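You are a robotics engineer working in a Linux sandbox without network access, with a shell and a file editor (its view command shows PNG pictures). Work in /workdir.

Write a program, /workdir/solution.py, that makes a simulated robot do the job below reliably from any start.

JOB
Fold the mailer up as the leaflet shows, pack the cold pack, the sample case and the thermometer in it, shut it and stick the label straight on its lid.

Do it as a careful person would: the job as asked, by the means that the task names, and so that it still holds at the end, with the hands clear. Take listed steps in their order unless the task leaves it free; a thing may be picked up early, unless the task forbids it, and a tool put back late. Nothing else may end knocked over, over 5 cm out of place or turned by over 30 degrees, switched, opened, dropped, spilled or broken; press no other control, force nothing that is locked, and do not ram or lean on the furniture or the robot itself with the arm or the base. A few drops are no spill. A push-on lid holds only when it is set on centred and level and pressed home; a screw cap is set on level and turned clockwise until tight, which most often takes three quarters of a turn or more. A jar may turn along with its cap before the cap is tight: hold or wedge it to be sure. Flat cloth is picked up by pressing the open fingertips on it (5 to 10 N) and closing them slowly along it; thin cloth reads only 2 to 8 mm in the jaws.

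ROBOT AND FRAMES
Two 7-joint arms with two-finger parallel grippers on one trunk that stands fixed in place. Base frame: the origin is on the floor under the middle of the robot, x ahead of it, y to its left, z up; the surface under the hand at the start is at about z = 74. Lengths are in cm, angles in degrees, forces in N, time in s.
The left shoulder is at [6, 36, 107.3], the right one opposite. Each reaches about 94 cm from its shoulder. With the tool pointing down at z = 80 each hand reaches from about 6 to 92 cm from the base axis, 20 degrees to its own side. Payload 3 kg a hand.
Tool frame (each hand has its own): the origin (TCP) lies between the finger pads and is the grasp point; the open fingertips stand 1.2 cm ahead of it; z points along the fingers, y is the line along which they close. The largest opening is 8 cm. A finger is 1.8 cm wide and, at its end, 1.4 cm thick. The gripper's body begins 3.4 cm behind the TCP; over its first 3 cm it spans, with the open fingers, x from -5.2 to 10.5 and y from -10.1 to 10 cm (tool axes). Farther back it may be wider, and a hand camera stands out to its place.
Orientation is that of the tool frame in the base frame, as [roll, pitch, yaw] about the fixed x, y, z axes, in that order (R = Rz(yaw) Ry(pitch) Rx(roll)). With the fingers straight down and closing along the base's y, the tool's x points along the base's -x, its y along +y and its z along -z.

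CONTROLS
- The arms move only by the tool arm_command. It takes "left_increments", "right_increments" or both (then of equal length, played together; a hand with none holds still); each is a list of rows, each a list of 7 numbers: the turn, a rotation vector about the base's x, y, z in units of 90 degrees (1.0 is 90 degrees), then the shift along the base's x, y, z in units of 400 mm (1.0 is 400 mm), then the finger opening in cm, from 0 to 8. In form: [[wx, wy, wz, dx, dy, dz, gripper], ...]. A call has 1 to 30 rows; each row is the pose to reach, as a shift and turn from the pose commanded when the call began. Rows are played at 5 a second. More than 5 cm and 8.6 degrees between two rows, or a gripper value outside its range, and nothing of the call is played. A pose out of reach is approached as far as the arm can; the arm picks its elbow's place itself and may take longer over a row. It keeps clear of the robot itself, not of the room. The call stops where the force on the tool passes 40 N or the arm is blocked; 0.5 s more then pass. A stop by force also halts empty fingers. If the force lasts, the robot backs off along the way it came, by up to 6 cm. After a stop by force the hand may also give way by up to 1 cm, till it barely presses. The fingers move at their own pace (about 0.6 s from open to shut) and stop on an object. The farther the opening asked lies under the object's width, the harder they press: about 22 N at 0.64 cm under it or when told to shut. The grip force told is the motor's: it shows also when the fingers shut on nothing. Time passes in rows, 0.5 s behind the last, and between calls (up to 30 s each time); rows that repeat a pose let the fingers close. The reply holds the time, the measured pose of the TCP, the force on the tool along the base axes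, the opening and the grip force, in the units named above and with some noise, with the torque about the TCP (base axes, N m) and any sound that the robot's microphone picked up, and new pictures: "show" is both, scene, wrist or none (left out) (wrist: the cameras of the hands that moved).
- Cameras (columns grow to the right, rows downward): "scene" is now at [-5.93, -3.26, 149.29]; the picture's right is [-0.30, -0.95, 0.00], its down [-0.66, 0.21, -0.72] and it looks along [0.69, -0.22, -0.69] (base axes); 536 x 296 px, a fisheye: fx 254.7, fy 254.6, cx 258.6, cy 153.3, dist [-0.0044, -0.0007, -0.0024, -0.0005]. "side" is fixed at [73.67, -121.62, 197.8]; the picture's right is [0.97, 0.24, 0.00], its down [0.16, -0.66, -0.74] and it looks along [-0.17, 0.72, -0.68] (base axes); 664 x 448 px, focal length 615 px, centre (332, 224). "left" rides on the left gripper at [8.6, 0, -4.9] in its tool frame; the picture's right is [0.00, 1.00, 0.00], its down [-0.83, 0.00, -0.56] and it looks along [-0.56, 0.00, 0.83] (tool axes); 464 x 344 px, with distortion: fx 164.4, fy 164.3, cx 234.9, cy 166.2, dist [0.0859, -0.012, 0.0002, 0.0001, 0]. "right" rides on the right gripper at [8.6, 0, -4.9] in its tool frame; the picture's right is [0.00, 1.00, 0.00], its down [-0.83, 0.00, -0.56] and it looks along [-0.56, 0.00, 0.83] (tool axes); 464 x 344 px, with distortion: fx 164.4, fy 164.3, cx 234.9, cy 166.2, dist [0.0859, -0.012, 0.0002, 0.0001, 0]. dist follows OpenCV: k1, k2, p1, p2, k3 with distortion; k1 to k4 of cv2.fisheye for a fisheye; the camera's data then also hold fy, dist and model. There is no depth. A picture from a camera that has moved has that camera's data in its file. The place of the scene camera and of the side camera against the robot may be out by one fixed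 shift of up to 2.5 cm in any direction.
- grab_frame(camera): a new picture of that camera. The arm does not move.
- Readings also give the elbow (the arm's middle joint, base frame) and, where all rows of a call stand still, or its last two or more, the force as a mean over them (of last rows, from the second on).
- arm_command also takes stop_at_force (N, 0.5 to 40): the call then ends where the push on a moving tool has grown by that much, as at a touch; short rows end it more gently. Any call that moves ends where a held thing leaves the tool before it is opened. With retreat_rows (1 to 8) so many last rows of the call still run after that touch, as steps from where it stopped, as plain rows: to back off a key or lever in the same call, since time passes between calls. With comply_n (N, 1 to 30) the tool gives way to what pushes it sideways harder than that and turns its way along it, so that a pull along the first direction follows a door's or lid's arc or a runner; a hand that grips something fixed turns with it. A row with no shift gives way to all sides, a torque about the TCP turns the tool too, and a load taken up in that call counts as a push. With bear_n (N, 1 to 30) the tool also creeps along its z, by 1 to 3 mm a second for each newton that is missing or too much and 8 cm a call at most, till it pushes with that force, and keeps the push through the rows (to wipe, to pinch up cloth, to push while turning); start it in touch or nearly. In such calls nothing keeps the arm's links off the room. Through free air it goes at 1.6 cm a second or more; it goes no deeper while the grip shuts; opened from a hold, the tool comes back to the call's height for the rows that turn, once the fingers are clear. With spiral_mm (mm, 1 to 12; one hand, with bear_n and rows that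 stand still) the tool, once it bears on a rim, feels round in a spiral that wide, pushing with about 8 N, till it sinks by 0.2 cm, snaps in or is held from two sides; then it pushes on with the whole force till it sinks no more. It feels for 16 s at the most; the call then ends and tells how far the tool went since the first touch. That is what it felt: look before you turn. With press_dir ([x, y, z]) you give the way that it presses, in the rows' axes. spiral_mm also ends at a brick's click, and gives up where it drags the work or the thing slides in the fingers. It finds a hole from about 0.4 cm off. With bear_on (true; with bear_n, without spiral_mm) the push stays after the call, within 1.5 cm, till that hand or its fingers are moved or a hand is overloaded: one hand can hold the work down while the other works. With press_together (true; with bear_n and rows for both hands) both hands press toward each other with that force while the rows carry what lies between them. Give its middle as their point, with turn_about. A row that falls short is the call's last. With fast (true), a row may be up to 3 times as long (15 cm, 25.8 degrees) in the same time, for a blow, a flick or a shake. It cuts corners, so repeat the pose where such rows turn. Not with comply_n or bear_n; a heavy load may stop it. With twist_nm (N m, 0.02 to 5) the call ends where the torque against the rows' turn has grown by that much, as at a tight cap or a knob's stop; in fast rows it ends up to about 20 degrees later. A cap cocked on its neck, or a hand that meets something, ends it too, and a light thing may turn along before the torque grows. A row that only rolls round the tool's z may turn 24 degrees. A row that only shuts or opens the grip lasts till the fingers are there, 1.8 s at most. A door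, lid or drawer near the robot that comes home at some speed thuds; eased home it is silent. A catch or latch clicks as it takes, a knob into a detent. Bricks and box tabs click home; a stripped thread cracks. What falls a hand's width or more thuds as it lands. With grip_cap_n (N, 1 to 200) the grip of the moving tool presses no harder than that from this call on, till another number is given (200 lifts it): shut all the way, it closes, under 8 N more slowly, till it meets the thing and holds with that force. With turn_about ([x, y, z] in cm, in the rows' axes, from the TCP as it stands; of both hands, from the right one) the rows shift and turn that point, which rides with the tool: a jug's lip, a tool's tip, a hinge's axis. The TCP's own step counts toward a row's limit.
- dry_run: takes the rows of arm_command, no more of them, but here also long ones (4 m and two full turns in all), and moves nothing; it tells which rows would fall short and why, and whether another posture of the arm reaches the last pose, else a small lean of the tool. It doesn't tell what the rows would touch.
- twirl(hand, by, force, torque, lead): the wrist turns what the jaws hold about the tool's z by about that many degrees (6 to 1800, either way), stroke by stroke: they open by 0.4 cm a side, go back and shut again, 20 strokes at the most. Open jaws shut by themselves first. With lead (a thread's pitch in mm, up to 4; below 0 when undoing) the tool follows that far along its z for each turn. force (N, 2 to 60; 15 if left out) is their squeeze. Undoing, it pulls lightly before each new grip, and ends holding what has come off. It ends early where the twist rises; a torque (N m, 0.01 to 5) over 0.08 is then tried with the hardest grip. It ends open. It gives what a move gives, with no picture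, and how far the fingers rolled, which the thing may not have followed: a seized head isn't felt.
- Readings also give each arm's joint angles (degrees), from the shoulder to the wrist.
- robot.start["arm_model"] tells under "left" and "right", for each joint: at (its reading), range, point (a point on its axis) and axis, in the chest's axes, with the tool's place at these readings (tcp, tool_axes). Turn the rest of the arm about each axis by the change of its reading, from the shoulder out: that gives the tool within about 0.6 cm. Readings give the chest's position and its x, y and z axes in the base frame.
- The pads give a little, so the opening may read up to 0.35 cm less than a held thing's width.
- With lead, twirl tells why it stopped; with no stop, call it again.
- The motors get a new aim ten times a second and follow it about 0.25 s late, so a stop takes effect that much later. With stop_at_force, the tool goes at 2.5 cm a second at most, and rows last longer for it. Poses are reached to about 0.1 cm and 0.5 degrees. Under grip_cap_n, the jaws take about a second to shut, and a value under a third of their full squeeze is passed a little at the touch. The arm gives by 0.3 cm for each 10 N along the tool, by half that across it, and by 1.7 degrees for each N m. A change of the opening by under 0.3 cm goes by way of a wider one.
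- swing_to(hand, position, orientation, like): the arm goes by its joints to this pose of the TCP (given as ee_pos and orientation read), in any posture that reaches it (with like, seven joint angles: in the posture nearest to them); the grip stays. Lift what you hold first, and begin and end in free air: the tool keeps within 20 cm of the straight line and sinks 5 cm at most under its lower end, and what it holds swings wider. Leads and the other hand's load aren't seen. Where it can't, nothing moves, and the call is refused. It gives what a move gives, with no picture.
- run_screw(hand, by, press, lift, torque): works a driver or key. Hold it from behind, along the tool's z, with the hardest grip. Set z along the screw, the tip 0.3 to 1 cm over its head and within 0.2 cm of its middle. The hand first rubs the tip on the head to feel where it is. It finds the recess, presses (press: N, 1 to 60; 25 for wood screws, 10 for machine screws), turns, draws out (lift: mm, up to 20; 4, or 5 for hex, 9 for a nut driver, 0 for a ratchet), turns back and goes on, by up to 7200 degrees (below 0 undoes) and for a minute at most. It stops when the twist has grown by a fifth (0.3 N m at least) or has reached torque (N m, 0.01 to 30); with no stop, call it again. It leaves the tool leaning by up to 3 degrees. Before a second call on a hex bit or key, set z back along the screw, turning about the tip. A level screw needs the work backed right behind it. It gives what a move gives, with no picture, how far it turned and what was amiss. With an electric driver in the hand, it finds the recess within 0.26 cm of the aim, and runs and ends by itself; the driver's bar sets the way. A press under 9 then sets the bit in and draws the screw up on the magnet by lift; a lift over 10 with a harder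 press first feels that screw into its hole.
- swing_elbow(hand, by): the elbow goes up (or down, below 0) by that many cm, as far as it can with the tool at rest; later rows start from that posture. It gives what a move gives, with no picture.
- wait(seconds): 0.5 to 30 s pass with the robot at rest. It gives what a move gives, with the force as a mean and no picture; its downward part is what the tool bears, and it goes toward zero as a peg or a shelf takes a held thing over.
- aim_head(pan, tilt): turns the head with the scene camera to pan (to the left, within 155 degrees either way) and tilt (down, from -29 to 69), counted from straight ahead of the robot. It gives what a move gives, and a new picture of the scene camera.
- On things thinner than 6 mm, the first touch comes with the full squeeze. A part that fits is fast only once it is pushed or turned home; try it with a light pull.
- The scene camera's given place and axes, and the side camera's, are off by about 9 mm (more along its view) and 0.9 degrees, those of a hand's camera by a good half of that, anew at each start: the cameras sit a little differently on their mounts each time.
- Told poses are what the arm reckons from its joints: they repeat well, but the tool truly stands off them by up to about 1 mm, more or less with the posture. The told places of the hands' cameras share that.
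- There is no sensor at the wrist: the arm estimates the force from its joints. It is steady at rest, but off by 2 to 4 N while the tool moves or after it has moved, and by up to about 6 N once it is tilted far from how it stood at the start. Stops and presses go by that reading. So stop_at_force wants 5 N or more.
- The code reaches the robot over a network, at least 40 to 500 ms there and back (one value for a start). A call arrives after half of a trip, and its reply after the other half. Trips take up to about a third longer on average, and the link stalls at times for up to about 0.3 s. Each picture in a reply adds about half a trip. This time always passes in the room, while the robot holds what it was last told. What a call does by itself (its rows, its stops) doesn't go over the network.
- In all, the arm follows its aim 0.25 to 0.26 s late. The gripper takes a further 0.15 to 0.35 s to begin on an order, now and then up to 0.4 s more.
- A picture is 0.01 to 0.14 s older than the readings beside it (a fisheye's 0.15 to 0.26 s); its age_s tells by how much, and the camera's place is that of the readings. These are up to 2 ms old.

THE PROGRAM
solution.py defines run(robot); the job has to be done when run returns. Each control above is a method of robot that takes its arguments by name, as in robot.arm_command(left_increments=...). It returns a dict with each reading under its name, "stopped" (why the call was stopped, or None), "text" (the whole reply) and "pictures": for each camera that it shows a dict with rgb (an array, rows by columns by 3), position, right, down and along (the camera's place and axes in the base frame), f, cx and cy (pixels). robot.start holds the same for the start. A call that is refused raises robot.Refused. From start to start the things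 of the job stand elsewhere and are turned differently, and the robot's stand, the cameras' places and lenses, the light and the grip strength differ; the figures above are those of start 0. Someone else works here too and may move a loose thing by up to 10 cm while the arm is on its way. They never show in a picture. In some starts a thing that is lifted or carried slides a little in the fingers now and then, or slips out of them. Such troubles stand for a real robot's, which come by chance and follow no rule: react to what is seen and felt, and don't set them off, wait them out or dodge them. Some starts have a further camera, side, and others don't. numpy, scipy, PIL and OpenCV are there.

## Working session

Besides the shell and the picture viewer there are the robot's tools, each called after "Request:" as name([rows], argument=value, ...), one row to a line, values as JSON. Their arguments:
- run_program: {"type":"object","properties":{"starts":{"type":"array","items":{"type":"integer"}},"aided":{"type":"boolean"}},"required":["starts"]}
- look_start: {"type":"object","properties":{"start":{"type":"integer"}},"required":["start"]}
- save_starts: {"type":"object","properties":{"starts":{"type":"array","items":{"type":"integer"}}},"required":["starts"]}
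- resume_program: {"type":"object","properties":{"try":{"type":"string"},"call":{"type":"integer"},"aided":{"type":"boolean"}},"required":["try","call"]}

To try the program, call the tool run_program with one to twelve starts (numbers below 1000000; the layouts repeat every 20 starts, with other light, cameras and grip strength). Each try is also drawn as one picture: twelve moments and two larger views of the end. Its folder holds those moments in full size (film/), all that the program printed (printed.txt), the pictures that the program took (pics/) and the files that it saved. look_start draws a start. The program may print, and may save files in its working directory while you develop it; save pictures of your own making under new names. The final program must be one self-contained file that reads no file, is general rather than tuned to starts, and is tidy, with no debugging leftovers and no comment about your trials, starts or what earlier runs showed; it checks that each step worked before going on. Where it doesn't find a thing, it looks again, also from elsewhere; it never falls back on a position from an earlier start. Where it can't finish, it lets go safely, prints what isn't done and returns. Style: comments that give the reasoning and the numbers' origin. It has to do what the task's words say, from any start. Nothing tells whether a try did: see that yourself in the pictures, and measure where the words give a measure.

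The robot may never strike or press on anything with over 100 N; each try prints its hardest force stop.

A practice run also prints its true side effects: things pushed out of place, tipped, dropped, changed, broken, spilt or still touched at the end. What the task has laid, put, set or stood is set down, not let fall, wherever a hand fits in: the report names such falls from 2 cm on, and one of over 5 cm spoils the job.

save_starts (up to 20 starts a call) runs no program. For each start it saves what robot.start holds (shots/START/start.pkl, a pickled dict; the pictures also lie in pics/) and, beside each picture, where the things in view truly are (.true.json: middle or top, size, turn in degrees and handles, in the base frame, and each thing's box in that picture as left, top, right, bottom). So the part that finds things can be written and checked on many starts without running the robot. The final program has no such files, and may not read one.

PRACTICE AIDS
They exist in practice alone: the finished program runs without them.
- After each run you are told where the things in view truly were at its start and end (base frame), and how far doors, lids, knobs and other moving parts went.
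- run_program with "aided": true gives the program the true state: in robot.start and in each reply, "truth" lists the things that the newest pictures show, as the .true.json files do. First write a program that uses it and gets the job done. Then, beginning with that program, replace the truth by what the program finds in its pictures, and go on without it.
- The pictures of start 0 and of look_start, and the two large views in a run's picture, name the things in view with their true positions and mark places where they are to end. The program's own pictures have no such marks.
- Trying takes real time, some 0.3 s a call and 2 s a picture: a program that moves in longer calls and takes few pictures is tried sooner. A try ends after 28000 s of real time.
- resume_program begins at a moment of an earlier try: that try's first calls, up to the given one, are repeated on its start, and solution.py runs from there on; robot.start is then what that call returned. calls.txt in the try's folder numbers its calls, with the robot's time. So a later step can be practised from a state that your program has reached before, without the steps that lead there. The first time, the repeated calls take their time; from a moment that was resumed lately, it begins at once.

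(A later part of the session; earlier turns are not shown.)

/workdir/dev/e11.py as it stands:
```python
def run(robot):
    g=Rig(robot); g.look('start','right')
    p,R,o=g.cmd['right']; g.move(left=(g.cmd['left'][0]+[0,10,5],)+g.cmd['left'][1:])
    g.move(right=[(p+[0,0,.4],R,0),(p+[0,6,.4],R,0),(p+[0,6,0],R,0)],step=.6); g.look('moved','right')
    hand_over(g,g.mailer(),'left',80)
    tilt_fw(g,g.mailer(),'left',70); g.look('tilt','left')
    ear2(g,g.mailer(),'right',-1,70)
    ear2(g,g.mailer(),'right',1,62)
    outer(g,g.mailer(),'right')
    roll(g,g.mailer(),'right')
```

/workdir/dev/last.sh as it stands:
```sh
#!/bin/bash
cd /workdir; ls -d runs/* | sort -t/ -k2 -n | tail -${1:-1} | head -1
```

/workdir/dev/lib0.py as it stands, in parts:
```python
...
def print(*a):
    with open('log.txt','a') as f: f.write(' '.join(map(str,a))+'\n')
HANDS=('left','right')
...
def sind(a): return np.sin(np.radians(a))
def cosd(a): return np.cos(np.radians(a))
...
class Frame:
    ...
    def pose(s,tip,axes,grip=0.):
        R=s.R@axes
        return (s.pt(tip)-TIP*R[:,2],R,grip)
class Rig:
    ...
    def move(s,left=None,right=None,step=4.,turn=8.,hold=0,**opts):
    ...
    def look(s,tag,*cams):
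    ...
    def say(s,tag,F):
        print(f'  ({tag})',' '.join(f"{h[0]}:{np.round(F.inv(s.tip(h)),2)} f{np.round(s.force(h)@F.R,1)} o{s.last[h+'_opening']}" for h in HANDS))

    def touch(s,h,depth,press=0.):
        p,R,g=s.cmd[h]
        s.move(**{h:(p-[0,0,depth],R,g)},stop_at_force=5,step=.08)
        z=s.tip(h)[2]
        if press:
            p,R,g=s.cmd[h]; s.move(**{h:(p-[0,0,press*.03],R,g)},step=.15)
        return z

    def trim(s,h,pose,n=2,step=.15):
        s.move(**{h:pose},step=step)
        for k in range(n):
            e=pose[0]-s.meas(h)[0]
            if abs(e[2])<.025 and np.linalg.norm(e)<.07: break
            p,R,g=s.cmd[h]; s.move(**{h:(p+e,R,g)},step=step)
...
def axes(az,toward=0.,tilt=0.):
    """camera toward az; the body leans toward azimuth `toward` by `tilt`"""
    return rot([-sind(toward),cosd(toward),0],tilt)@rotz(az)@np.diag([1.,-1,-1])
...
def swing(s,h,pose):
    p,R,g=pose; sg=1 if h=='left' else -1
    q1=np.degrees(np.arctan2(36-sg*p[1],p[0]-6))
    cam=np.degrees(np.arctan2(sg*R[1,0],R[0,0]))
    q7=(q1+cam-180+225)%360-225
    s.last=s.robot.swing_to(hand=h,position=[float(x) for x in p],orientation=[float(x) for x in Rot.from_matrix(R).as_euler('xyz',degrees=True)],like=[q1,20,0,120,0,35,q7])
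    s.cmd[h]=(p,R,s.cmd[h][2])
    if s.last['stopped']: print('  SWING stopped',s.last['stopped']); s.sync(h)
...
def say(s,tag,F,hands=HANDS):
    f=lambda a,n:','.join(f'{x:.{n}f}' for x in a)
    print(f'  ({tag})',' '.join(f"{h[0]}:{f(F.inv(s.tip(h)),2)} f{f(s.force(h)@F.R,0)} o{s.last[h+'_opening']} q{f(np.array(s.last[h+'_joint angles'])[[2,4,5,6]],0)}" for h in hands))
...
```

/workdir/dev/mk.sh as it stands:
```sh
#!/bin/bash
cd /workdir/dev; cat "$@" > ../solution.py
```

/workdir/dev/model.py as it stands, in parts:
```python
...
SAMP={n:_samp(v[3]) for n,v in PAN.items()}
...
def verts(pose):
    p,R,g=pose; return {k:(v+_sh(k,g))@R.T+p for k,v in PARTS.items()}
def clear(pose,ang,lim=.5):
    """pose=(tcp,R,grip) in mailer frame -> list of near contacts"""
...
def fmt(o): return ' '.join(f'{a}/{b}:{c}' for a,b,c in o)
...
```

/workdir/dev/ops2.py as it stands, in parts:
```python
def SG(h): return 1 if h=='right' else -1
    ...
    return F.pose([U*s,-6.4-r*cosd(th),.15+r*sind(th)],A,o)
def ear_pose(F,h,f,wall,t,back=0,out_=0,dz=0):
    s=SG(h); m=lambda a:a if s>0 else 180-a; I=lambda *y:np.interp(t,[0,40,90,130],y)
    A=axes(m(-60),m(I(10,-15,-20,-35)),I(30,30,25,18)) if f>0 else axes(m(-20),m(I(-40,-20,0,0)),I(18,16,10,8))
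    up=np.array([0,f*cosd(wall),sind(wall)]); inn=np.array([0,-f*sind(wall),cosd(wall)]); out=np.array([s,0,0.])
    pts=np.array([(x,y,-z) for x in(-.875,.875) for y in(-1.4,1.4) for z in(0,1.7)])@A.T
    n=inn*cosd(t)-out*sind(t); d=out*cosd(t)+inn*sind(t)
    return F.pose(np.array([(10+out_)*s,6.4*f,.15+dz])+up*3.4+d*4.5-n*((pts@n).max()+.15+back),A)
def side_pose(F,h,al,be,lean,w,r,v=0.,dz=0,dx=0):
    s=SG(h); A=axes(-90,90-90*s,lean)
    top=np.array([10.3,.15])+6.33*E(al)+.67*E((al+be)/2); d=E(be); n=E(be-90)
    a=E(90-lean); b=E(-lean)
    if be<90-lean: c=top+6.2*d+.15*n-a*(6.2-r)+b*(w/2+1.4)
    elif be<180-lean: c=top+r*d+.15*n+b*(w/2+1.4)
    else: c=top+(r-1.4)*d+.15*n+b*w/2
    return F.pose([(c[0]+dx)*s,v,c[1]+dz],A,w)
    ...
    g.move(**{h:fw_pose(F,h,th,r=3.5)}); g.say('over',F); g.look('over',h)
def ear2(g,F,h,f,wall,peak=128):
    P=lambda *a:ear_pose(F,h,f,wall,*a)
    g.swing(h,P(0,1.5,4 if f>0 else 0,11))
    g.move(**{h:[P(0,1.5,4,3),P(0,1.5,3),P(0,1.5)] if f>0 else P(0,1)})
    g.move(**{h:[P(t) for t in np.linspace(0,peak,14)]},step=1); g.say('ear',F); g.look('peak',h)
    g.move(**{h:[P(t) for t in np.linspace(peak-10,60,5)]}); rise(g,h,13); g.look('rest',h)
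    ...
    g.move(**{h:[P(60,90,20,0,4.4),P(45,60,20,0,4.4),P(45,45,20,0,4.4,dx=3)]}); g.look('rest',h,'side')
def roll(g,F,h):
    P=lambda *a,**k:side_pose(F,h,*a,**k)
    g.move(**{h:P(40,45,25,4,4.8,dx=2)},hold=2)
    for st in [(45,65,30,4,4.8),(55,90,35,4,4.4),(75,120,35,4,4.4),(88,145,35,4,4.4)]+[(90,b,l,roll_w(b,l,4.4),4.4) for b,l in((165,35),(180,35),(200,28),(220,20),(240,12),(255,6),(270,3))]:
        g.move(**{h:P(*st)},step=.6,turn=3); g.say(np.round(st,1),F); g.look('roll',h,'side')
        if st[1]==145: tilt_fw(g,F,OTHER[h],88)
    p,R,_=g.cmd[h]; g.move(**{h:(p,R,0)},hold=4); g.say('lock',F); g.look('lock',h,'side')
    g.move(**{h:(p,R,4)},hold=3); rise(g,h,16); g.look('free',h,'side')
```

Request:
resume_program(try="026_start14", call=58, aided=true)

```text
start 14: the program ran to its end; ended at 203 s after 99 calls; force stops 1, the hardest at 40 N; side effects: send box front is still touched; picture: runs/027_start14/film.png
truly, at the start (base frame, cm): mailer middle [47.9, 1.3, 74.1], turned -91.0 degrees; cold pack middle [53.4, 35.4, 74.9], turned -168.0 degrees; mailer inside top [48.3, 1.3, 74.3], turned -91.0 degrees; sample case middle [60.3, 22.5, 75.0], turned -105.0 degrees; thermometer middle [62.5, 43.3, 74.8], turned 110.0 degrees; label middle [47.3, -37.3, 81.5], turned -74.0 degrees; mailer left inner wall middle [48.4, 21.7, 74.1], turned to 0.0 degrees (shut 90.0, open 0.0); mailer right back ear middle [57.0, -11.8, 74.1], turned to 0.0 degrees (shut 90.0, open 0.0); mailer left wall top middle [48.3, 18.3, 74.1], turned to 0.0 degrees (shut 90.0, open 0.0); mailer right outer wall middle [47.5, -12.2, 74.1], turned to 0.0 degrees (shut 90.0, open 0.0); mailer right wall top middle [47.4, -15.7, 74.1],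 turned to 0.0 degrees (shut 90.0, open 0.0); mailer right lid wing middle [66.7, -10.7, 74.1], turned to 0.0 degrees (shut 90.0, open 0.0); mailer right inner wall middle [47.4, -19.1, 74.1], turned to 0.0 degrees (shut 90.0, open 0.0); mailer back wall middle [57.4, 1.1, 74.1], turned to -0.0 degrees (shut 90.0, open 0.0); mailer left outer wall middle [48.2, 14.8, 74.1], turned to 0.0 degrees (shut 90.0, open 0.0); mailer lid middle [66.8, 0.8, 74.1], turned to -0.0 degrees (shut 90.0, open 0.0)
truly, at the end (base frame, cm): mailer middle [48.3, 6.4, 74.2], turned -90.0 degrees; mailer inside top [48.7, 6.4, 74.3], turned -90.0 degrees; sample case middle [64.4, 22.6, 75.0], turned -92.0 degrees; label middle [47.3, -37.3, 81.5], turned -74.0 degrees; mailer left front ear middle [44.5, 17.5, 77.3], turned to 68.2 degrees (shut 90.0, open 0.0); mailer front wall middle [41.8, 6.4, 77.3], turned to 87.5 degrees (shut 90.0, open 0.0); mailer left outer wall middle [48.3, 19.9, 74.2], turned to 0.3 degrees (shut 90.0, open 0.0); mailer right lid wing middle [59.2, -4.0, 86.2], turned to 58.1 degrees (shut 90.0, open 0.0); mailer left wall top middle [48.3, 23.4, 74.2], turned to -0.1 degrees (shut 90.0, open 0.0); mailer left back ear middle [53.9, 17.5, 78.1], turned to 67.3 degrees (shut 90.0, open 0.0); mailer right back ear middle [54.0, -4.9, 78.0], turned to 63.5 degrees (shut 90.0, open 0.0); mailer right front ear middle [44.4, -4.8, 77.3], turned to 64.6 degrees (shut 90.0, open 0.0); mailer left inner wall middle [48.3, 26.8, 74.2], turned to -0.1 degrees (shut 90.0, open 0.0); mailer right outer wall middle [48.3, -7.1, 74.5], turned to 5.5 degrees (shut 90.0, open 0.0); mailer back wall middle [56.3, 6.4, 76.9], turned to 60.7 degrees (shut 90.0, open 0.0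); mailer right wall top middle [48.3, -10.5, 74.8], turned to 3.7 degrees (shut 90.0, open 0.0)
truly, parts that move: mailer left inner wall turns from 90 (shut) to 0 (open) degrees: 0 at the start, -0.1 to 0 on the way, -0.1 at the end; mailer right back ear turns from 90 (shut) to 0 (open) degrees: 0 at the start, 0 to 123.3 on the way, 63.5 at the end; mailer left wall top turns from 90 (shut) to 0 (open) degrees: 0 at the start, -0.1 to 0 on the way, -0.1 at the end; mailer right outer wall turns from 90 (shut) to 0 (open) degrees: 0 at the start, -2.2 to 24.4 on the way, 5.5 at the end; mailer right wall top turns from 90 (shut) to 0 (open) degrees: 0 at the start, 0 to 15.2 on the way, 3.7 at the end; mailer right lid wing turns from 90 (shut) to 0 (open) degrees: 0 at the start, -0.5 to 58.8 on the way, 58.1 at the end; mailer right inner wall turns from 90 (shut) to 0 (open) degrees: 0 at the start, -1.4 to 13.9 on the way, -1.3 at the end; mailer back wall turns from 90 (shut) to 0 (open) degrees: -0 at the start, -0 to 137.5 on the way, 60.7 at the end
```

```bash
cd /workdir; cat $(dev/last.sh)/log.txt
```

```text
[start] t=94.6 M [48.3, 0.7, 74.2] -90.0 0 BW=64.6 FW=80.0 LBE=67.7 LFE=68.3 LLW=-0.7
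[moved] t=99.5 M [48.3, 6.7, 74.2] -90.0 0 BW=63.5 FW=80.1 LBE=67.7 LFE=68.3 LLW=-0.7
  (both) l:-7.09,-7.03,3.72 f-1,1,1 o0.26 q-1,-19,-8,-44 r:3.86,-7.07,3.91 f0,-2,2 o0.26 q3,-31,16,-15
  (over) l:-6.97,-7.04,3.68 f-1,0,3 o0.26 q-2,-18,-9,-45 r:3.88,-8.04,12.77 f-1,-2,-0 o3.99 q11,-22,26,-23
[over] t=110.9 M [48.3, 6.6, 74.1] -90.0 0 BW=61.6 FW=79.5 LBE=67.6 LFE=68.3
[tilt] t=112.8 M [48.3, 6.5, 74.1] -90.0 0 BW=61.2 FW=69.5 LBE=67.5 LFE=68.3
  (ear) l:-7.18,-7.62,3.53 f-2,1,4 o0.26 q-19,-4,-25,-50 r:8.58,-3.30,4.92 f0,0,-1 o0.0 q10,9,15,-39
[peak] t=121.1 M [48.4, 6.7, 74.2] -90.0 0 FW=69.1 LBE=67.5 LFE=68.3 RFE=126.7
[rest] t=124.2 M [48.3, 6.6, 74.2] -90.0 0 FW=69.4 LBE=67.5 LFE=68.3 RFE=64.9
  (ear) l:-7.02,-7.57,3.50 f-2,-1,2 o0.26 q-19,-3,-24,-50 r:8.31,4.16,5.24 f-1,-1,1 o0.0 q4,37,5,-28
[peak] t=132.4 M [48.5, 6.7, 74.1] -89.0 0 BW=58.3 FW=69.2 LFE=68.3 LOW=0.7 RBE=123.3 RFE=64.7 RLW=58.4
[rest] t=135.8 M [48.3, 6.5, 74.1] -90.0 0 FW=69.5 LBE=67.5 LFE=68.3 LOW=0.6 RBE=63.8 RFE=64.7 RLW=58.3
  (edge) l:-7.28,-7.61,3.51 f-6,-1,1 o0.26 q-19,-3,-25,-50 r:24.47,0.02,0.06 f5,-0,2 o0.0 q3,-8,12,29
[edge] t=148.4 M [48.3, 6.7, 74.2] -90.0 0 FW=69.7 LBE=67.4 LFE=68.3 RBE=63.7 RFE=64.7
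  (10) l:-7.27,-7.60,3.52 f-5,0,1 o0.26 q-19,-3,-25,-50 r:24.26,0.04,2.29 f5,1,0 o0.0 q4,-7,14,29
[lift] t=150.3 M [48.3, 6.7, 74.1] -90.0 0 FW=69.8 LBE=67.4 LFE=68.3 RBE=63.7 RFE=64.7 RIW=5.0 ROW=4.6 RWT=5.4
  (25) l:-7.22,-7.63,3.51 f-4,0,1 o0.26 q-19,-3,-25,-50 r:23.24,0.02,5.31 f3,1,0 o0.0 q6,-6,19,29
[lift] t=152.6 M [48.3, 6.6, 74.1] -90.0 0 FW=69.7 LBE=67.4 LFE=68.3 RBE=63.7 RFE=64.7 RIW=11.5 ROW=12.2 RWT=12.3
  (40) l:-7.18,-7.61,3.51 f-4,-1,1 o0.26 q-19,-3,-25,-50 r:21.39,-0.03,8.15 f2,-1,3 o0.0 q7,-4,24,30
[lift] t=154.8 M [48.3, 6.6, 74.2] -90.0 0 FW=69.6 LBE=67.4 LFE=68.3 RBE=63.6 RFE=64.7 RIW=13.8 ROW=24.4 RWT=15.2
  ((40, 65, 10, 0, 5)) l:-7.04,-7.58,3.54 f-1,1,-1 o0.26 q-19,-3,-25,-50 r:19.54,-0.03,8.87 f0,-0,0 o0.0 q18,14,19,13
[ow] t=156.2 M [48.3, 6.5, 74.2] -90.0 0 FW=69.4 LBE=67.4 LFE=68.3 RBE=63.6 RFE=64.7 RIW=-1.4 RLW=58.2 ROW=5.1 RWT=3.5
  ((55, 90, 20, 0, 4.6)) l:-7.07,-7.59,3.54 f-0,1,-0 o0.26 q-19,-3,-25,-50 r:15.70,-0.01,10.15 f-0,-1,1 o0.0 q29,34,18,-2
[ow] t=158.6 M [48.3, 6.5, 74.2] -90.0 0 FW=69.4 LFE=68.3 RBE=63.6 RFE=64.7 RIW=-1.4 RLW=58.2 ROW=5.1 RWT=3.5
  ((75, 115, 30, 0, 4.4)) l:-7.08,-7.57,3.52 f-2,1,1 o0.26 q-19,-3,-25,-50 r:11.41,0.06,10.29 f-1,-0,0 o0.0 q41,51,16,-17
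[ow] t=160.9 M [48.3, 6.5, 74.2] -90.0 0 FW=69.4 LFE=68.3 RBE=63.6 RFE=64.7 RIW=-1.4 RLW=58.2 ROW=5.2 RWT=3.5
  ((85, 130, 30, 0, 4.4)) l:-7.07,-7.59,3.54 f0,0,1 o0.26 q-19,-3,-25,-50 r:9.23,-0.02,9.87 f-2,-0,1 o0.0 q40,49,14,-14
[ow] t=162.9 M [48.3, 6.5, 74.2] -90.0 0 FW=69.4 LFE=68.2 RBE=63.6 RFE=64.7 RIW=-1.4 RLW=58.2 ROW=5.2 RWT=3.6
[rest] t=165.5 M [48.3, 6.5, 74.2] -90.0 0 FW=69.4 LBE=67.4 LFE=68.2 RBE=63.6 RFE=64.7 RIW=-1.4 ROW=5.2 RWT=3.6
  ([45.  65.  30.   4.   4.8]) l:-7.07,-7.58,3.54 f-0,-0,0 o0.26 q-19,-3,-25,-50 r:20.31,0.02,7.79 f-1,0,0 o3.99 q39,57,19,-32
[roll] t=169.7 M [48.3, 6.5, 74.2] -90.0 0 FW=69.3 LBE=67.4 LFE=68.2 RBE=63.6 RFE=64.6 RIW=-1.4 ROW=5.3 RWT=3.6
  ([55.  90.  35.   4.   4.4]) l:-7.07,-7.58,3.53 f-2,1,0 o0.26 q-19,-3,-25,-50 r:17.17,0.07,8.40 f-1,-1,0 o3.99 q43,64,19,-37
[roll] t=172.3 M [48.3, 6.5, 74.2] -90.0 0 FW=69.4 LFE=68.2 RBE=63.6 RFE=64.6 RIW=-1.4 RLW=58.2 ROW=5.3 RWT=3.6
  ([ 75.  120.   35.    4.    4.4]) l:-7.07,-7.58,3.53 f-1,1,2 o0.26 q-19,-3,-25,-50 r:12.69,-0.01,8.89 f-1,1,1 o3.99 q44,63,16,-32
[roll] t=175.3 M [48.3, 6.5, 74.2] -90.0 0 FW=69.4 LFE=68.2 RBE=63.6 RFE=64.6 RIW=-1.4 RLW=58.2 ROW=5.3 RWT=3.6
  ([ 88.  145.   35.    4.    4.4]) l:-7.07,-7.58,3.54 f-1,1,-1 o0.26 q-19,-3,-25,-50 r:9.60,0.04,7.77 f-0,1,1 o3.99 q43,62,12,-30
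[roll] t=177.9 M [48.3, 6.5, 74.2] -90.0 0 FW=69.4 LFE=68.2 RBE=63.6 RFE=64.6 RIW=-1.4 RLW=58.2 ROW=5.3 RWT=3.6
  ([ 90.  165.   35.    4.2   4.4]) l:-6.98,-6.52,3.75 f0,-0,9 o0.26 q25,-20,4,-47 r:8.82,-0.00,6.72 f-2,-0,1 o4.19 q43,62,11,-31
[roll] t=182.6 M [48.3, 6.4, 74.1] -90.0 0 FW=87.5 LFE=68.2 RBE=63.6 RFE=64.6 RIW=-1.4 RLW=58.1 ROW=5.5 RWT=3.6
  ([ 90.  180.   35.    4.4   4.4]) l:-6.99,-6.52,3.75 f-1,-1,4 o0.26 q24,-20,4,-47 r:8.71,-0.03,5.82 f-2,-0,0 o4.39 q44,63,9,-33
[roll] t=185.3 M [48.3, 6.4, 74.2] -90.0 0 FW=87.5 LFE=68.2 RBE=63.5 RFE=64.6 RIW=-1.4 RLW=58.1 ROW=5.5 RWT=3.6
  ([ 90.  200.   28.    4.    4.4]) l:-6.99,-6.53,3.75 f-0,1,2 o0.26 q24,-20,4,-47 r:8.75,0.01,5.06 f-2,-1,1 o3.99 q33,53,10,-20
[roll] t=187.3 M [48.3, 6.4, 74.2] -90.0 0 BW=60.5 FW=87.5 LFE=68.2 RBE=63.5 RFE=64.6 RIW=-1.4 RLW=58.1 ROW=5.5 RWT=3.6
  ([ 90.  220.   20.    3.4   4.4]) l:-7.00,-6.52,3.75 f-0,1,4 o0.26 q24,-20,4,-47 r:8.94,-0.01,4.37 f-1,-1,0 o3.4 q19,40,12,-3
[roll] t=189.8 M [48.3, 6.4, 74.2] -90.0 0 BW=60.6 FW=87.5 LFE=68.2 RBE=63.5 RFE=64.6 RIW=-1.4 ROW=5.5 RWT=3.6
  ([ 90.  240.   12.    2.5   4.4]) l:-6.99,-6.52,3.75 f-1,1,3 o0.26 q24,-20,4,-47 r:9.35,0.04,3.90 f-0,1,0 o2.51 q5,28,15,12
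[roll] t=191.8 M [48.3, 6.4, 74.2] -90.0 0 BW=60.6 FW=87.5 LFE=68.2 RBE=63.5 RFE=64.6 RIW=-1.4 ROW=5.5 RWT=3.6
  ([ 90.  255.    6.    1.7   4.4]) l:-6.98,-6.52,3.75 f0,0,0 o0.26 q24,-20,4,-47 r:9.67,0.01,3.63 f-1,-1,1 o1.72 q-4,19,19,21
[roll] t=193.5 M [48.3, 6.4, 74.2] -90.0 0 BW=60.7 FW=87.5 LBE=67.4 LFE=68.2 RBE=63.5 RFE=64.6 RIW=-1.3 ROW=5.5 RWT=3.6
  ([ 90.  270.    3.    1.    4.4]) l:-6.98,-6.52,3.75 f1,2,3 o0.26 q24,-20,4,-47 r:10.05,-0.01,3.48 f-2,-1,0 o0.99 q-7,16,21,25
[roll] t=195.6 M [48.3, 6.4, 74.2] -90.0 0 BW=60.7 FW=87.5 LBE=67.4 LFE=68.2 RBE=63.5 RFE=64.6 RIW=-1.3 ROW=5.5 RWT=3.7
  (lock) l:-6.98,-6.52,3.75 f0,2,4 o0.26 q24,-20,4,-47 r:10.06,-0.01,3.48 f-1,-1,0 o0.0 q-7,16,21,25
[lock] t=198.4 M [48.3, 6.4, 74.2] -90.0 0 BW=60.7 FW=87.5 LBE=67.4 LFE=68.2 RBE=63.5 RFE=64.6 RIW=-1.3 ROW=5.5 RWT=3.7
[free] t=202.5 M [48.3, 6.4, 74.2] -90.0 0 FW=87.5 LBE=67.3 LFE=68.2 RBE=63.5 RFE=64.6 RLW=58.1 ROW=5.5
```

```bash
cd /workdir/dev; cat > t2.py <<'E'
import builtins,itertools
exec(open('lib0.py').read()); print=builtins.print
import model as M
F=Frame(0,0,0,0)
def P(wall,t,A,dv=0,du=0,f=1):
    up=np.array([0,f*cosd(wall),sind(wall)]); inn=np.array([0,-f*sind(wall),cosd(wall)]); out=np.array([1,0,0.])
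    n=inn*cosd(t)-out*sind(t); d=out*cosd(t)+inn*sind(t)
    e=np.array([10,6.4*f,.15])+up*5.3+d*4.5
    m=np.cross(A[:,2],d); m*=np.sign(m@n)/np.linalg.norm(m)
    return F.pose(e+1.6*A[:,2]-m*(.875*abs(m@A[:,0])+1.4*abs(m@A[:,1])+.15)+[du,dv*f,0],A)
for A_ in [(-45,-45,25),(-60,-35,25),(-70,-30,20),(-90,-30,20)]:
  A=axes(*A_); print(A_)
  for bw in (54,70):
    for t,dv,du in ((0,1.5,4),(0,1.5,0),(0,0,0),(40,0,0),(90,0,0),(128,0,0)):
        print('  ',bw,t,dv,du,M.fmt(M.clear(P(62,t,A,dv,du),{'BW':bw,'RBE':t,'FW':72,'RFE':68},.9)))
E
python3 t2.py
```

```text
(-45, -45, 25)
   54 0 1.5 4 
   54 0 1.5 0 f+/RBE:0.49 u+/RBE:0.52 f+/RLW:0.74 u+/RLW:0.65 body/RLW:0.32 box/RLW:-0.26
   54 0 0 0 f+/RBE:-0.57 u+/RBE:0.54 f-/RBE:0.42 u-/RBE:0.54 box/RLW:0.48
   54 40 0 0 f+/RBE:-0.53 u+/RBE:-0.16 f-/RBE:0.85 u-/RBE:0.66
   54 90 0 0 f+/RBE:-0.37 u+/RBE:-0.15 f-/RBE:0.24 u-/RBE:0.56
   54 128 0 0 f+/RBE:-0.55 u+/RBE:0.31 f-/RBE:-0.41 u-/RBE:0.41 body/RLW:0.69
   70 0 1.5 4 
   70 0 1.5 0 u+/RBE:0.82 u+/RLW:0.27 body/RLW:-1.13 box/RLW:-0.84 wrist/RLW:0.21
   70 0 0 0 f+/RBE:0.3 u+/RBE:0.11 u+/RLW:0.65 body/RLW:-0.1 box/RLW:-1.16 wrist/RLW:0.74
   70 40 0 0 f+/RBE:0.67 u+/RBE:0.46 box/RLW:0.0
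   70 90 0 0 f+/RBE:-0.42 u+/RBE:-0.02 f-/RBE:0.21 u-/RBE:0.55
   70 128 0 0 f-/BW:0.6 f+/RBE:-0.8 u+/RBE:-0.18 f-/RBE:-0.75 u-/RBE:-0.21 body/RLW:-0.94
(-60, -35, 25)
   54 0 1.5 4 
   54 0 1.5 0 f+/RBE:0.37 u+/RBE:0.48 f+/RLW:0.85 u+/RLW:0.22 body/RLW:0.27 box/RLW:-0.59
   54 0 0 0 f+/RBE:-0.64 u+/RBE:0.49 f-/RBE:0.13 u-/RBE:0.49 box/RLW:0.18
   54 40 0 0 f+/RBE:-0.43 u+/RBE:-0.12 f-/RBE:0.71 u-/RBE:0.74
   54 90 0 0 f+/RBE:-0.36 u+/RBE:-0.13 f-/RBE:0.37 u-/RBE:0.75
   54 128 0 0 cam/RFE:0.66 f+/RBE:-0.57 u+/RBE:0.25 f-/RBE:-0.29 u-/RBE:0.5
   70 0 1.5 4 body/RLW:0.24
   70 0 1.5 0 body/L:0.29 u+/RLW:0.44 body/RLW:-1.66 box/RLW:-0.15 wrist/RLW:0.12
   70 0 0 0 f+/RBE:0.24 u+/RBE:0.11 u+/RLW:0.09 body/RLW:-0.5 box/RLW:-0.92 wrist/RLW:0.66
   70 40 0 0 f+/RBE:0.5 u+/RBE:0.39 box/RLW:-0.38
   70 90 0 0 f+/RBE:-0.36 u+/RBE:0.06 f-/RBE:0.37 u-/RBE:0.66
   70 128 0 0 f-/BW:0.73 box/L:0.9 cam/RFE:0.66 f+/RBE:-0.71 u+/RBE:-0.18 f-/RBE:-0.73 u-/RBE:-0.07 body/RLW:0.68
(-70, -30, 20)
   54 0 1.5 4 
   54 0 1.5 0 f+/RBE:0.44 u+/RBE:0.48 u+/RLW:-0.06 body/RLW:-0.09 box/RLW:-1.02
   54 0 0 0 f+/RBE:-0.71 u+/RBE:0.43 f-/RBE:-0.05 u-/RBE:0.44 box/RLW:-0.24
   54 40 0 0 f+/RBE:-0.45 u+/RBE:-0.03 f-/RBE:0.53 u-/RBE:0.57
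   54 90 0 0 f+/RBE:-0.31 u+/RBE:-0.02 f-/RBE:0.57 u-/RBE:0.84
   54 128 0 0 f+/RBE:-0.41 u+/RBE:0.25 f-/RBE:-0.08 u-/RBE:0.62
   70 0 1.5 4 body/L:0.67 body/RLW:-0.94
   70 0 1.5 0 body/L:-0.74 u+/RLW:0.4 body/RLW:-2.29 box/RLW:0.42 wrist/RLW:-0.36
   70 0 0 0 body/L:0.33 f+/RBE:0.26 u+/RBE:0.19 f-/RBE:0.78 u+/RLW:-0.05 body/RLW:-1.08 box/RLW:-0.42 wrist/RLW:0.02
   70 40 0 0 f+/RBE:0.45 u+/RBE:0.4 box/RLW:-0.83
   70 90 0 0 f+/RBE:-0.33 u+/RBE:0.12 f-/RBE:0.54 u-/RBE:0.84 box/RLW:0.75
   70 128 0 0 f-/BW:0.89 box/L:0.68 f+/RBE:-0.81 u+/RBE:-0.11 f-/RBE:-0.53 u-/RBE:0.1 box/RLW:0.63
(-90, -30, 20)
   54 0 1.5 4 body/RLW:0.38
   54 0 1.5 0 body/L:0.54 f+/RBE:0.6 u+/RBE:0.65 f-/RBE:0.63 u-/RBE:0.81 u+/RLW:-0.29 body/RLW:-0.19 box/RLW:-0.34
   54 0 0 0 f+/RBE:-0.73 u+/RBE:0.43 f-/RBE:-0.49 u-/RBE:0.43 u+/RLW:0.64 body/RLW:0.79 box/RLW:-0.24
   54 40 0 0 f+/RBE:-0.47 u+/RBE:-0.02 f-/RBE:0.24 u-/RBE:0.24
   54 90 0 0 f+/RBE:-0.32 u+/RBE:0.01 f-/RBE:0.72
   54 128 0 0 f+/RBE:-0.39 u+/RBE:0.35 f-/RBE:0.11 u-/RBE:0.76
   70 0 1.5 4 body/L:0.73 body/RLW:-2.25
   70 0 1.5 0 body/L:-2.11 body/TF:0.07 u+/RLW:0.19 body/RLW:-2.51 wrist/RLW:-0.36
   70 0 0 0 body/L:-0.94 f+/RBE:0.42 u+/RBE:0.38 f-/RBE:0.52 u-/RBE:0.6 u+/RLW:0.08 body/RLW:-1.45 box/RLW:0.4 wrist/RLW:0.17
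   70 40 0 0 f+/RBE:0.34 u+/RBE:0.38 u+/RLW:0.76 body/RLW:0.63 box/RLW:-0.23
   70 90 0 0 f+/RBE:-0.34 u+/RBE:0.15 f-/RBE:0.74 box/RLW:0.9
   70 128 0 0 f+/RBE:-0.77 u+/RBE:-0.11 f-/RBE:-0.3 u-/RBE:0.34 box/RLW:0.71
```

```bash
cd /workdir/dev; cat > t2.py <<'E'
import builtins,itertools
exec(open('lib0.py').read()); print=builtins.print
import model as M
for n in list(M.PAN):
    if n not in('L','RLW','RBE'): M.SAMP[n]=M.SAMP[n][:1]
M.SAMP['L']=M.SAMP['L'][M.SAMP['L'][:,0]>3][::3]
F=Frame(0,0,0,0)
def P(wall,t,A,w,back=0,du=0,f=1,r=3.6,e=4.8):
    up=np.array([0,f*cosd(wall),sind(wall)]); inn=np.array([0,-f*sind(wall),cosd(wall)]); out=np.array([1,0,0.])
    pts=np.array([(x,y,-z) for x in(-.875,.875) for y in(-.7,.7) for z in(0,1.5)])@A.T
    n=inn*cosd(t)-out*sind(t); d=out*cosd(t)+inn*sind(t)
    return F.pose(np.array([10+du,6.4*f,.15])+up*r+d*e-n*((pts@n).max()+.15+back)-A[:,1]*(w/2+.7),A,w)
res=[]
for az,tw,tilt,w in itertools.product((-40,-55,-70,-85),(-60,-30,0),(10,16,22),(8,)):
    A=axes(az,tw,tilt); sc=(9,)
    for bw in (55,69):
        for t,b in ((0,1.),(0,0),(20,0),(40,0),(60,0),(90,0)):
            p=P(62,t,A,w,b)
            for a,n,c in M.clear(p,{'BW':bw,'RBE':t},2):
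                if n in('L','RLW'): sc=min(sc,(c,a,n,bw,t,b))
    V=M.verts(P(62,0,A,w,1.))
    res.append((sc,az,tw,tilt,round(V['f-'][:,2].min(),1),round(min(V['body'][:,2].min(),V['cam'][:,2].min()),1)))
for r in sorted(res)[::-1][:14]: print(r)
E
python3 t2.py | sed 's/np.float64//g'
```

```text
((0.44, 'body', 'RLW', 69, 0, 1.0), -55, -60, 22, (1.9), (4.9))
((0.29, 'body', 'RLW', 69, 0, 1.0), -55, -30, 22, (0.1), (3.3))
((0.1, 'box', 'RLW', 69, 90, 0), -40, -30, 22, (1.0), (4.5))
((-0.23, 'body', 'RLW', 69, 0, 1.0), -55, -60, 16, (1.9), (5.7))
((-0.29, 'box', 'RLW', 69, 60, 0), -40, -30, 16, (1.3), (5.2))
((-0.31, 'box', 'RLW', 55, 0, 1.0), -40, -60, 22, (2.7), (4.9))
((-0.38, 'body', 'RLW', 69, 0, 1.0), -55, -30, 16, (0.6), (4.2))
((-0.39, 'body', 'RLW', 69, 0, 1.0), -70, -60, 22, (0.9), (4.4))
((-0.5, 'body', 'RLW', 69, 0, 1.0), -55, 0, 22, (-1.3), (1.5))
((-0.61, 'box', 'RLW', 55, 0, 0), -40, -60, 16, (2.5), (5.4))
((-0.73, 'body', 'RLW', 69, 0, 1.0), -70, -30, 22, (-0.7), (2.2))
((-0.87, 'box', 'RLW', 69, 90, 0), -40, 0, 22, (-0.6), (2.3))
((-0.87, 'box', 'RLW', 69, 90, 0), -40, 0, 16, (0.1), (3.5))
((-0.9, 'box', 'RLW', 69, 60, 0), -40, -30, 10, (1.5), (5.8))
```

```bash
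cd /workdir/dev; python3 - <<'E'
s=open('ops2.py').read()
a=s.index('def ear_pose'); b=s.index('def side_pose')
s=s[:a]+'''def ear_pose(F,h,f,wall,t,back=0,out_=0,dz=0):
    s=SG(h); m=lambda a:a if s>0 else 180-a; I=lambda *y:np.interp(t,[0,40,90,130],y)
    A=axes(m(I(-52,-52,-62,-75)),m(-45),I(23,23,23,20)) if f>0 else axes(m(-20),m(I(-40,-20,0,0)),I(18,16,10,8))
    w=8 if f>0 else 0
    up=np.array([0,f*cosd(wall),sind(wall)]); inn=np.array([0,-f*sind(wall),cosd(wall)]); out=np.array([s,0,0.])
    pts=np.array([(x,y,-z) for x in(-.875,.875) for y in((-.7,.7) if w else (-1.4,1.4)) for z in(0,1.7)])@A.T
    n=inn*cosd(t)-out*sind(t); d=out*cosd(t)+inn*sind(t)
    return F.pose(np.array([(10+out_)*s,6.4*f,.15+dz])+up*3.5+d*4.6-n*((pts@n).max()+.15+back)-(A[:,1]*s*4.7 if w else 0),A,w)
'''+s[b:]
a=s.index('def ear2'); b=s.index('def roll(')
s=s[:a]+'''def ear2(g,F,h,f,wall,peak=130):
    P=lambda *a:ear_pose(F,h,f,wall,*a)
    g.swing(h,P(0,1,7 if f>0 else 0,11))
    g.move(**{h:[P(0,1,5,5),P(0,1,2.5,.5),P(0,1)] if f>0 else P(0,1)})
    g.move(**{h:[P(t) for t in np.linspace(0,peak,14)]},step=1); g.say('ear',F)
    g.move(**{h:[P(t) for t in np.linspace(peak-10,60,5)]+[P(60,0,3,2),P(60,0,7,8)]}); g.look('rest',h,'side')
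def outer(g,F,h):
    P=lambda *a,**k:side_pose(F,h,*a,**k); s=SG(h); A=axes(-90)
    g.swing(h,F.pose([25.8*s,0,15],A)); g.move(**{h:F.pose([25.8*s,0,.6],A)})
    z0=g.touch(h,1.2)-74
    g.trim(h,F.pose([25.8*s,0,z0+.04],A))
    Q=lambda a:F.pose([(10.3+12.5*cosd(a)+1.4)*s,0,z0+.04+12.5*sind(a)],A)
    g.move(**{h:Q(0)},step=.15); g.say('edge',F)
    g.move(**{h:[Q(a) for a in range(5,46,5)]},step=.7); g.look('lift',h)
    g.move(**{h:[Q(a) for a in (35,25,15)]+[F.pose([26*s,0,2],A),F.pose([26*s,0,.3],A)]}); g.look('set',h)
    for st in [(12,25,0,0,4.7),(25,48,5,0,4.6),(40,68,15,0,4.5),(55,90,25,0,4.4),(75,115,30,0,4.4),(85,130,30,0,4.4)]:
        g.move(**{h:P(*st)},step=1); g.say(st,F,[h]); g.look('ow',h)
    g.move(**{h:[P(60,90,20,0,4.4),P(45,60,20,0,4.4),P(45,45,20,0,4.4,dx=3)]}); g.look('rest',h,'side')
'''+s[b:]
s=s.replace("g.say(np.round(st,1),F);","g.say(st[1],F,[h]);")
open('ops2.py','w').write(s)
E
cat > t1.py <<'E'
import builtins
exec(open('lib0.py').read()); exec(open('ops2.py').read()); print=builtins.print
import model as M, arm
F=Frame(0,0,0,0); W=Frame(50,0,-90)
for h in HANDS:
  for a in [(0,1,7,11),(0,1,5,5),(0,1,2.5,.5),(0,1),(40,),(90,),(130,),(60,0,3,2),(60,0,7,8)][::1 if h=='right' else 4]:
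    print(a,M.fmt(M.clear(ear_pose(F,h,1,62,*a),{'FW':70,'BW':65,h[0].upper()+'BE':a[0],h[0].upper()+'FE':68},.8)))
E
python3 t1.py; ./mk.sh lib0.py ops.py ops2.py e11.py
```

```text
(0, 1, 7, 11) 
(40,) f-/LBE:0.09 u-/LBE:-0.18
(60, 0, 7, 8) 
(0, 1, 7, 11) 
(0, 1, 5, 5) 
(0, 1, 2.5, 0.5) 
(0, 1) f+/RBE:0.69 u+/RBE:-0.55
(40,) f+/RBE:0.09 u+/RBE:-0.18
(90,) f+/RBE:0.05 u+/RBE:0.6
(130,) f+/RBE:-0.06
(60, 0, 3, 2) 
(60, 0, 7, 8) 
```

```bash
cd /workdir/dev; sed -i 's/+up\*3.5+d\*4.6/+up*(I(4.7,3.9,3.5,3.5) if f>0 else 3.5)+d*4.6/' ops2.py
cat > t1.py <<'E'
import builtins
exec(open('lib0.py').read()); exec(open('ops2.py').read()); print=builtins.print
import model as M, arm
F=Frame(0,0,0,0); W=Frame(50,0,-90)
h='right'
for bw in (55,62,69):
  for a in [(0,.6),(0,),(20,)]:
    p=ear_pose(F,h,1,62,*a)
    print(bw,a,M.fmt(M.clear(p,{'FW':70,'BW':bw,h[0].upper()+'BE':a[0],h[0].upper()+'FE':68},1)),M.verts(p)['f+'][:,2].min().round(1))
E
python3 t1.py
```

```text
55 (0, 0.6) f+/RBE:-0.04 u+/RBE:-0.05 box/RLW:0.94 2.7
55 (0,) f+/RBE:-0.38 u+/RBE:0.25 box/RLW:0.81 2.9
55 (20,) f+/RBE:-0.39 u+/RBE:0.0 3.5
62 (0, 0.6) f+/RBE:0.31 u+/RBE:0.08 body/RLW:0.79 2.7
62 (0,) f+/RBE:-0.03 u+/RBE:-0.07 2.9
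62 (20,) f+/RBE:-0.04 u+/RBE:-0.06 box/RLW:0.99 3.5
69 (0, 0.6) f+/RBE:0.65 u+/RBE:0.18 u+/RLW:0.98 body/RLW:0.14 2.7
69 (0,) f+/RBE:0.33 u+/RBE:0.12 body/RLW:0.49 2.9
69 (20,) f+/RBE:0.37 u+/RBE:0.17 3.5
```

```bash
cd /workdir/dev; sed -i 's/\[P(0,1,5,5),P(0,1,2.5,.5),P(0,1)\] if/[P(0,1.3,5,5),P(0,1.3,2.5,.6),P(0,1.3,0,.4)] if/' ops2.py; ./mk.sh lib0.py ops.py ops2.py e11.py
```

```text
(no output)
```

Request:
resume_program(try="026_start14", call=58, aided=true)

```text
start 14: the program ran to its end; ended at 206 s after 94 calls; force stops 4, the hardest at 50 N; side effects: send box front is still touched; picture: runs/028_start14/film.png
truly, at the start (base frame, cm): mailer middle [47.9, 1.3, 74.1], turned -91.0 degrees; cold pack middle [53.4, 35.4, 74.9], turned -168.0 degrees; mailer inside top [48.3, 1.3, 74.3], turned -91.0 degrees; sample case middle [60.3, 22.5, 75.0], turned -105.0 degrees; thermometer middle [62.5, 43.3, 74.8], turned 110.0 degrees; label middle [47.3, -37.3, 81.5], turned -74.0 degrees; mailer left inner wall middle [48.4, 21.7, 74.1], turned to 0.0 degrees (shut 90.0, open 0.0); mailer right back ear middle [57.0, -11.8, 74.1], turned to 0.0 degrees (shut 90.0, open 0.0); mailer left wall top middle [48.3, 18.3, 74.1], turned to 0.0 degrees (shut 90.0, open 0.0); mailer right outer wall middle [47.5, -12.2, 74.1], turned to 0.0 degrees (shut 90.0, open 0.0); mailer right wall top middle [47.4, -15.7, 74.1], turned to 0.0 degrees (shut 90.0, open 0.0); mailer right lid wing middle [66.7, -10.7, 74.1], turned to 0.0 degrees (shut 90.0, open 0.0); mailer right inner wall middle [47.4, -19.1, 74.1], turned to 0.0 degrees (shut 90.0, open 0.0); mailer back wall middle [57.4, 1.1, 74.1], turned to -0.0 degrees (shut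 90.0, open 0.0); mailer left outer wall middle [48.2, 14.8, 74.1], turned to 0.0 degrees (shut 90.0, open 0.0); mailer lid middle [66.8, 0.8, 74.1], turned to -0.0 degrees (shut 90.0, open 0.0)
truly, at the end (base frame, cm): mailer middle [49.0, 7.1, 74.2], turned -89.0 degrees; mailer inside top [49.4, 7.1, 74.3], turned -89.0 degrees; sample case middle [64.4, 22.6, 75.0], turned -92.0 degrees; label middle [47.3, -37.3, 81.5], turned -74.0 degrees; mailer left front ear middle [44.7, 18.1, 77.4], turned to 68.2 degrees (shut 90.0, open 0.0); mailer front wall middle [42.3, 6.9, 77.3], turned to 85.2 degrees (shut 90.0, open 0.0); mailer right inner wall middle [49.3, -6.2, 82.5], turned to 45.4 degrees (shut 90.0, open 0.0); mailer left outer wall middle [48.7, 20.6, 74.2], turned to 0.0 degrees (shut 90.0, open 0.0); mailer right wall top middle [49.3, -7.3, 79.4], turned to 18.3 degrees (shut 90.0, open 0.0); mailer right front ear middle [45.4, -3.3, 77.4], turned to 83.2 degrees (shut 90.0, open 0.0); mailer left wall top middle [48.6, 24.1, 74.2], turned to -0.0 degrees (shut 90.0, open 0.0); mailer right back ear middle [54.7, -3.9, 78.1], turned to 67.4 degrees (shut 90.0, open 0.0); mailer left back ear middle [54.2, 18.3, 78.1], turned to 67.3 degrees (shut 90.0, open 0.0); mailer right outer wall middle [49.3, -5.2, 76.6], turned to 50.7 degrees (shut 90.0, open 0.0); mailer right lid wing middle [61.6, -4.2, 85.3], turned to -0.1 degrees (shut 90.0, open 0.0); mailer left inner wall middle [48.5, 27.5, 74.2], turned to -0.0 degrees (shut 90.0, open 0.0)
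truly, parts that move: mailer left inner wall turns from 90 (shut) to 0 (open) degrees: 0 at the start, 0 to 0 on the way, -0 at the end; mailer right back ear turns from 90 (shut) to 0 (open) degrees: 0 at the start, 0 to 132.5 on the way, 67.4 at the end; mailer left wall top turns from 90 (shut) to 0 (open) degrees: 0 at the start, -0.1 to 0 on the way, -0 at the end; mailer right outer wall turns from 90 (shut) to 0 (open) degrees: 0 at the start, 0 to 93.8 on the way, 50.7 at the end; mailer right wall top turns from 90 (shut) to 0 (open) degrees: 0 at the start, 0 to 40.9 on the way, 18.3 at the end; mailer right lid wing turns from 90 (shut) to 0 (open) degrees: 0 at the start, -0.1 to 0.1 on the way, -0.1 at the end; mailer right inner wall turns from 90 (shut) to 0 (open) degrees: 0 at the start, 0 to 75.6 on the way, 45.4 at the end; mailer back wall turns from 90 (shut) to 0 (open) degrees: -0 at the start, -0 to 69.5 on the way, 61.8 at the end
```

```bash
cd /workdir; tail -n +7 $(dev/last.sh)/log.txt | sed 's/ L[BF]E=[0-9.]*//g'
```

```text
  (ear) l:-6.97,-7.72,3.47 f-2,1,1 o0.26 q-15,0,-25,-53 r:8.40,-3.25,5.07 f1,-1,-1 o0.0 q12,6,16,-37
[rest] t=123.8 M [48.5, 6.7, 74.2] -90.0 0 BW=60.4 FW=69.4 RFE=65.3
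  (ear) l:-7.01,-7.70,3.47 f-1,0,0 o0.26 q-16,0,-25,-53 r:12.28,5.64,4.38 f-0,-0,1 o7.95 q9,33,-2,-14
[rest] t=134.7 M [48.5, 6.7, 74.1] -90.0 0 BW=61.9 FW=69.4 RBE=67.3
  (edge) l:-7.21,-7.75,3.47 f-6,-1,2 o0.26 q-16,0,-25,-53 r:24.42,0.03,0.06 f7,2,0 o0.0 q5,-12,12,33
[lift] t=152.2 M [48.4, 6.8, 74.1] -90.0 0 FW=69.5 RBE=67.2 RFE=65.2 RIW=13.9 ROW=30.5 RWT=15.4
[set] t=154.2 M [48.5, 6.7, 74.2] -90.0 0 FW=69.3 RBE=67.2 RFE=65.2 RIW=1.1 ROW=11.1 RWT=2.6
  ((12, 25, 0, 0, 4.7)) r:24.22,-0.00,2.70 f2,0,0 o0.0 q6,-10,15,31
[ow] t=155.9 M [48.5, 6.8, 74.2] -90.0 0 BW=60.4 FW=69.4 RBE=67.2 RFE=65.2 RIW=1.1 ROW=12.4 RWT=2.6
  ((25, 48, 5, 0, 4.6)) r:22.23,0.02,6.04 f3,0,3 o0.0 q16,-1,17,24
[ow] t=157.8 M [48.4, 6.9, 74.2] -89.0 0 FW=69.7 RBE=67.2 RFE=65.2 RIW=12.5 ROW=18.3 RWT=14.7
  ((40, 68, 15, 0, 4.5)) r:18.90,-0.01,8.51 f2,-1,1 o0.0 q32,17,16,9
[ow] t=159.6 M [48.5, 6.8, 74.2] -89.0 0 FW=69.4 RBE=67.2 RFE=65.2 RIW=12.6 ROW=31.7 RWT=28.0
  ((55, 90, 25, 0, 4.4)) r:15.51,-0.00,9.85 f1,-1,2 o0.0 q48,32,14,-5
[ow] t=161.5 M [48.5, 6.8, 74.1] -89.0 0 FW=69.3 RBE=67.2 RFE=70.4 RIW=12.9 ROW=49.2 RWT=31.2
  ((75, 115, 30, 0, 4.4)) r:11.37,-0.06,10.32 f-0,-0,1 o0.0 q52,36,11,-6
[ow] t=163.5 M [48.5, 6.8, 74.2] -89.0 0 FW=69.3 RBE=77.7 RFE=81.1 RIW=12.1 ROW=69.8 RWT=35.5
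  ((85, 130, 30, 0, 4.4)) r:9.12,-0.02,9.88 f-0,-1,2 o0.0 q49,34,10,-3
[ow] t=165.2 M [48.5, 6.8, 74.1] -89.0 0 FW=69.3 RBE=85.0 RFE=85.9 RIW=12.7 ROW=81.0 RWT=37.7
[rest] t=167.5 M [48.5, 6.7, 74.2] -90.0 0 FW=69.3 RBE=67.3 RFE=65.3 RIW=2.3 ROW=37.7 RWT=17.5
  (65) r:20.25,-0.05,7.75 f-0,-1,2 o3.99 q54,39,12,-20
[roll] t=171.8 M [48.5, 6.7, 74.2] -90.0 0 FW=69.3 RBE=67.2 RFE=67.4 RIW=2.3 ROW=44.6 RWT=18.0
  (90) r:17.03,0.01,8.42 f-2,0,1 o3.99 q60,42,10,-22
[roll] t=174.4 M [48.5, 6.7, 74.2] -90.0 0 FW=69.3 RBE=70.5 RFE=75.7 RIW=4.1 ROW=58.6 RWT=22.3
  (120) r:12.58,0.02,8.87 f-1,0,0 o3.99 q57,42,8,-17
[roll] t=177.4 M [48.5, 6.8, 74.2] -90.0 0 FW=69.3 RBE=83.9 RFE=85.6 RIW=6.2 ROW=80.3 RWT=26.1
  (145) r:9.50,0.01,7.82 f-1,-1,2 o3.99 q54,41,5,-15
[roll] t=180.0 M [48.5, 6.8, 74.1] -90.0 0 FW=69.4 RBE=101.4 RFE=101.0 RIW=11.1 ROW=93.4 RWT=33.1
  (165) r:8.81,0.03,6.90 f2,-0,5 o4.16 q53,40,4,-15
[roll] t=184.8 M [48.6, 6.9, 74.1] -89.0 0 BW=58.6 FW=87.0 RBE=101.0 RFE=90.1 RIW=28.1 ROW=90.4 RWT=40.9
  (180) r:8.76,0.03,6.38 f3,-4,14 o4.52 q54,40,3,-16
[roll] t=187.1 M [48.7, 6.9, 74.1] -89.0 0 BW=59.1 FW=86.8 RBE=101.4 RFE=98.0 RIW=45.5 ROW=90.8 RWT=33.3
   RESYNC right 1.17 None
  (200) r:8.50,0.15,6.20 f-0,-6,29 o4.26 q44,38,6,-9
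[roll] t=189.5 M [48.8, 6.8, 74.1] -90.0 0 BW=60.6 FW=84.9 RBE=104.7 RFE=148.5 RIW=65.3 ROW=93.8 RWT=20.5
   RESYNC right 2.17 stopped in row 3 (right hand): the force on the tool passed its limit at 50 N (the readings are from after the stop); the commanded pose is now the measured one
  (220) r:8.34,0.30,6.56 f2,4,5 o3.66 q41,38,7,-7
[roll] t=191.3 M [48.9, 7.0, 74.2] -89.0 0 BW=60.9 FW=84.9 RBE=101.5 RFE=123.4 RIW=63.1 ROW=92.3 RWT=21.9
   RESYNC right 2.9 stopped in row 5 (right hand): the force on the tool passed its limit at 47 N (the readings are from after the stop); the commanded pose is now the measured one
  (240) r:8.28,0.33,6.71 f1,0,4 o4.65 q27,31,12,4
[roll] t=193.6 M [48.9, 7.1, 74.2] -89.0 0 BW=61.2 FW=85.2 RBE=97.5 RFE=101.6 RIW=71.4 ROW=91.1 RWT=17.0
   RESYNC right 3.36 stopped in row 5 (right hand): the force on the tool passed its limit at 50 N (the readings are from after the stop); the commanded pose is now the measured one
  (255) r:8.36,0.44,6.81 f1,-0,6 o4.36 q14,21,16,16
[roll] t=195.8 M [49.0, 7.2, 74.2] -88.0 0 BW=61.8 FW=85.3 RBE=95.8 RFE=89.7 RIW=75.1 ROW=90.1 RWT=15.5
   RESYNC right 4.02 stopped in row 5 (right hand): the force on the tool passed its limit at 49 N (the readings are from after the stop); the commanded pose is now the measured one
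  (270) r:8.52,0.68,7.22 f7,1,12 o1.12 q7,15,19,23
[roll] t=198.2 M [49.0, 7.2, 74.2] -88.0 0 FW=85.2 RBE=98.6 RFE=98.8 RIW=69.6 ROW=90.9 RWT=19.4
  (lock) l:-7.43,-6.39,3.72 f-8,-2,-0 o0.26 q18,-18,0,-47 r:8.64,0.79,7.27 f5,3,13 o0.0 q6,14,19,24
[lock] t=201.0 M [49.1, 7.5, 74.1] -87.0 0 FW=84.9 RBE=101.4 RFE=124.3 RIW=52.6 ROW=92.4 RWT=26.9
[free] t=204.8 M [49.0, 7.1, 74.2] -89.0 0 FW=85.2 RBE=67.4 RFE=83.2 RIW=45.4 ROW=50.9 RWT=18.3
```

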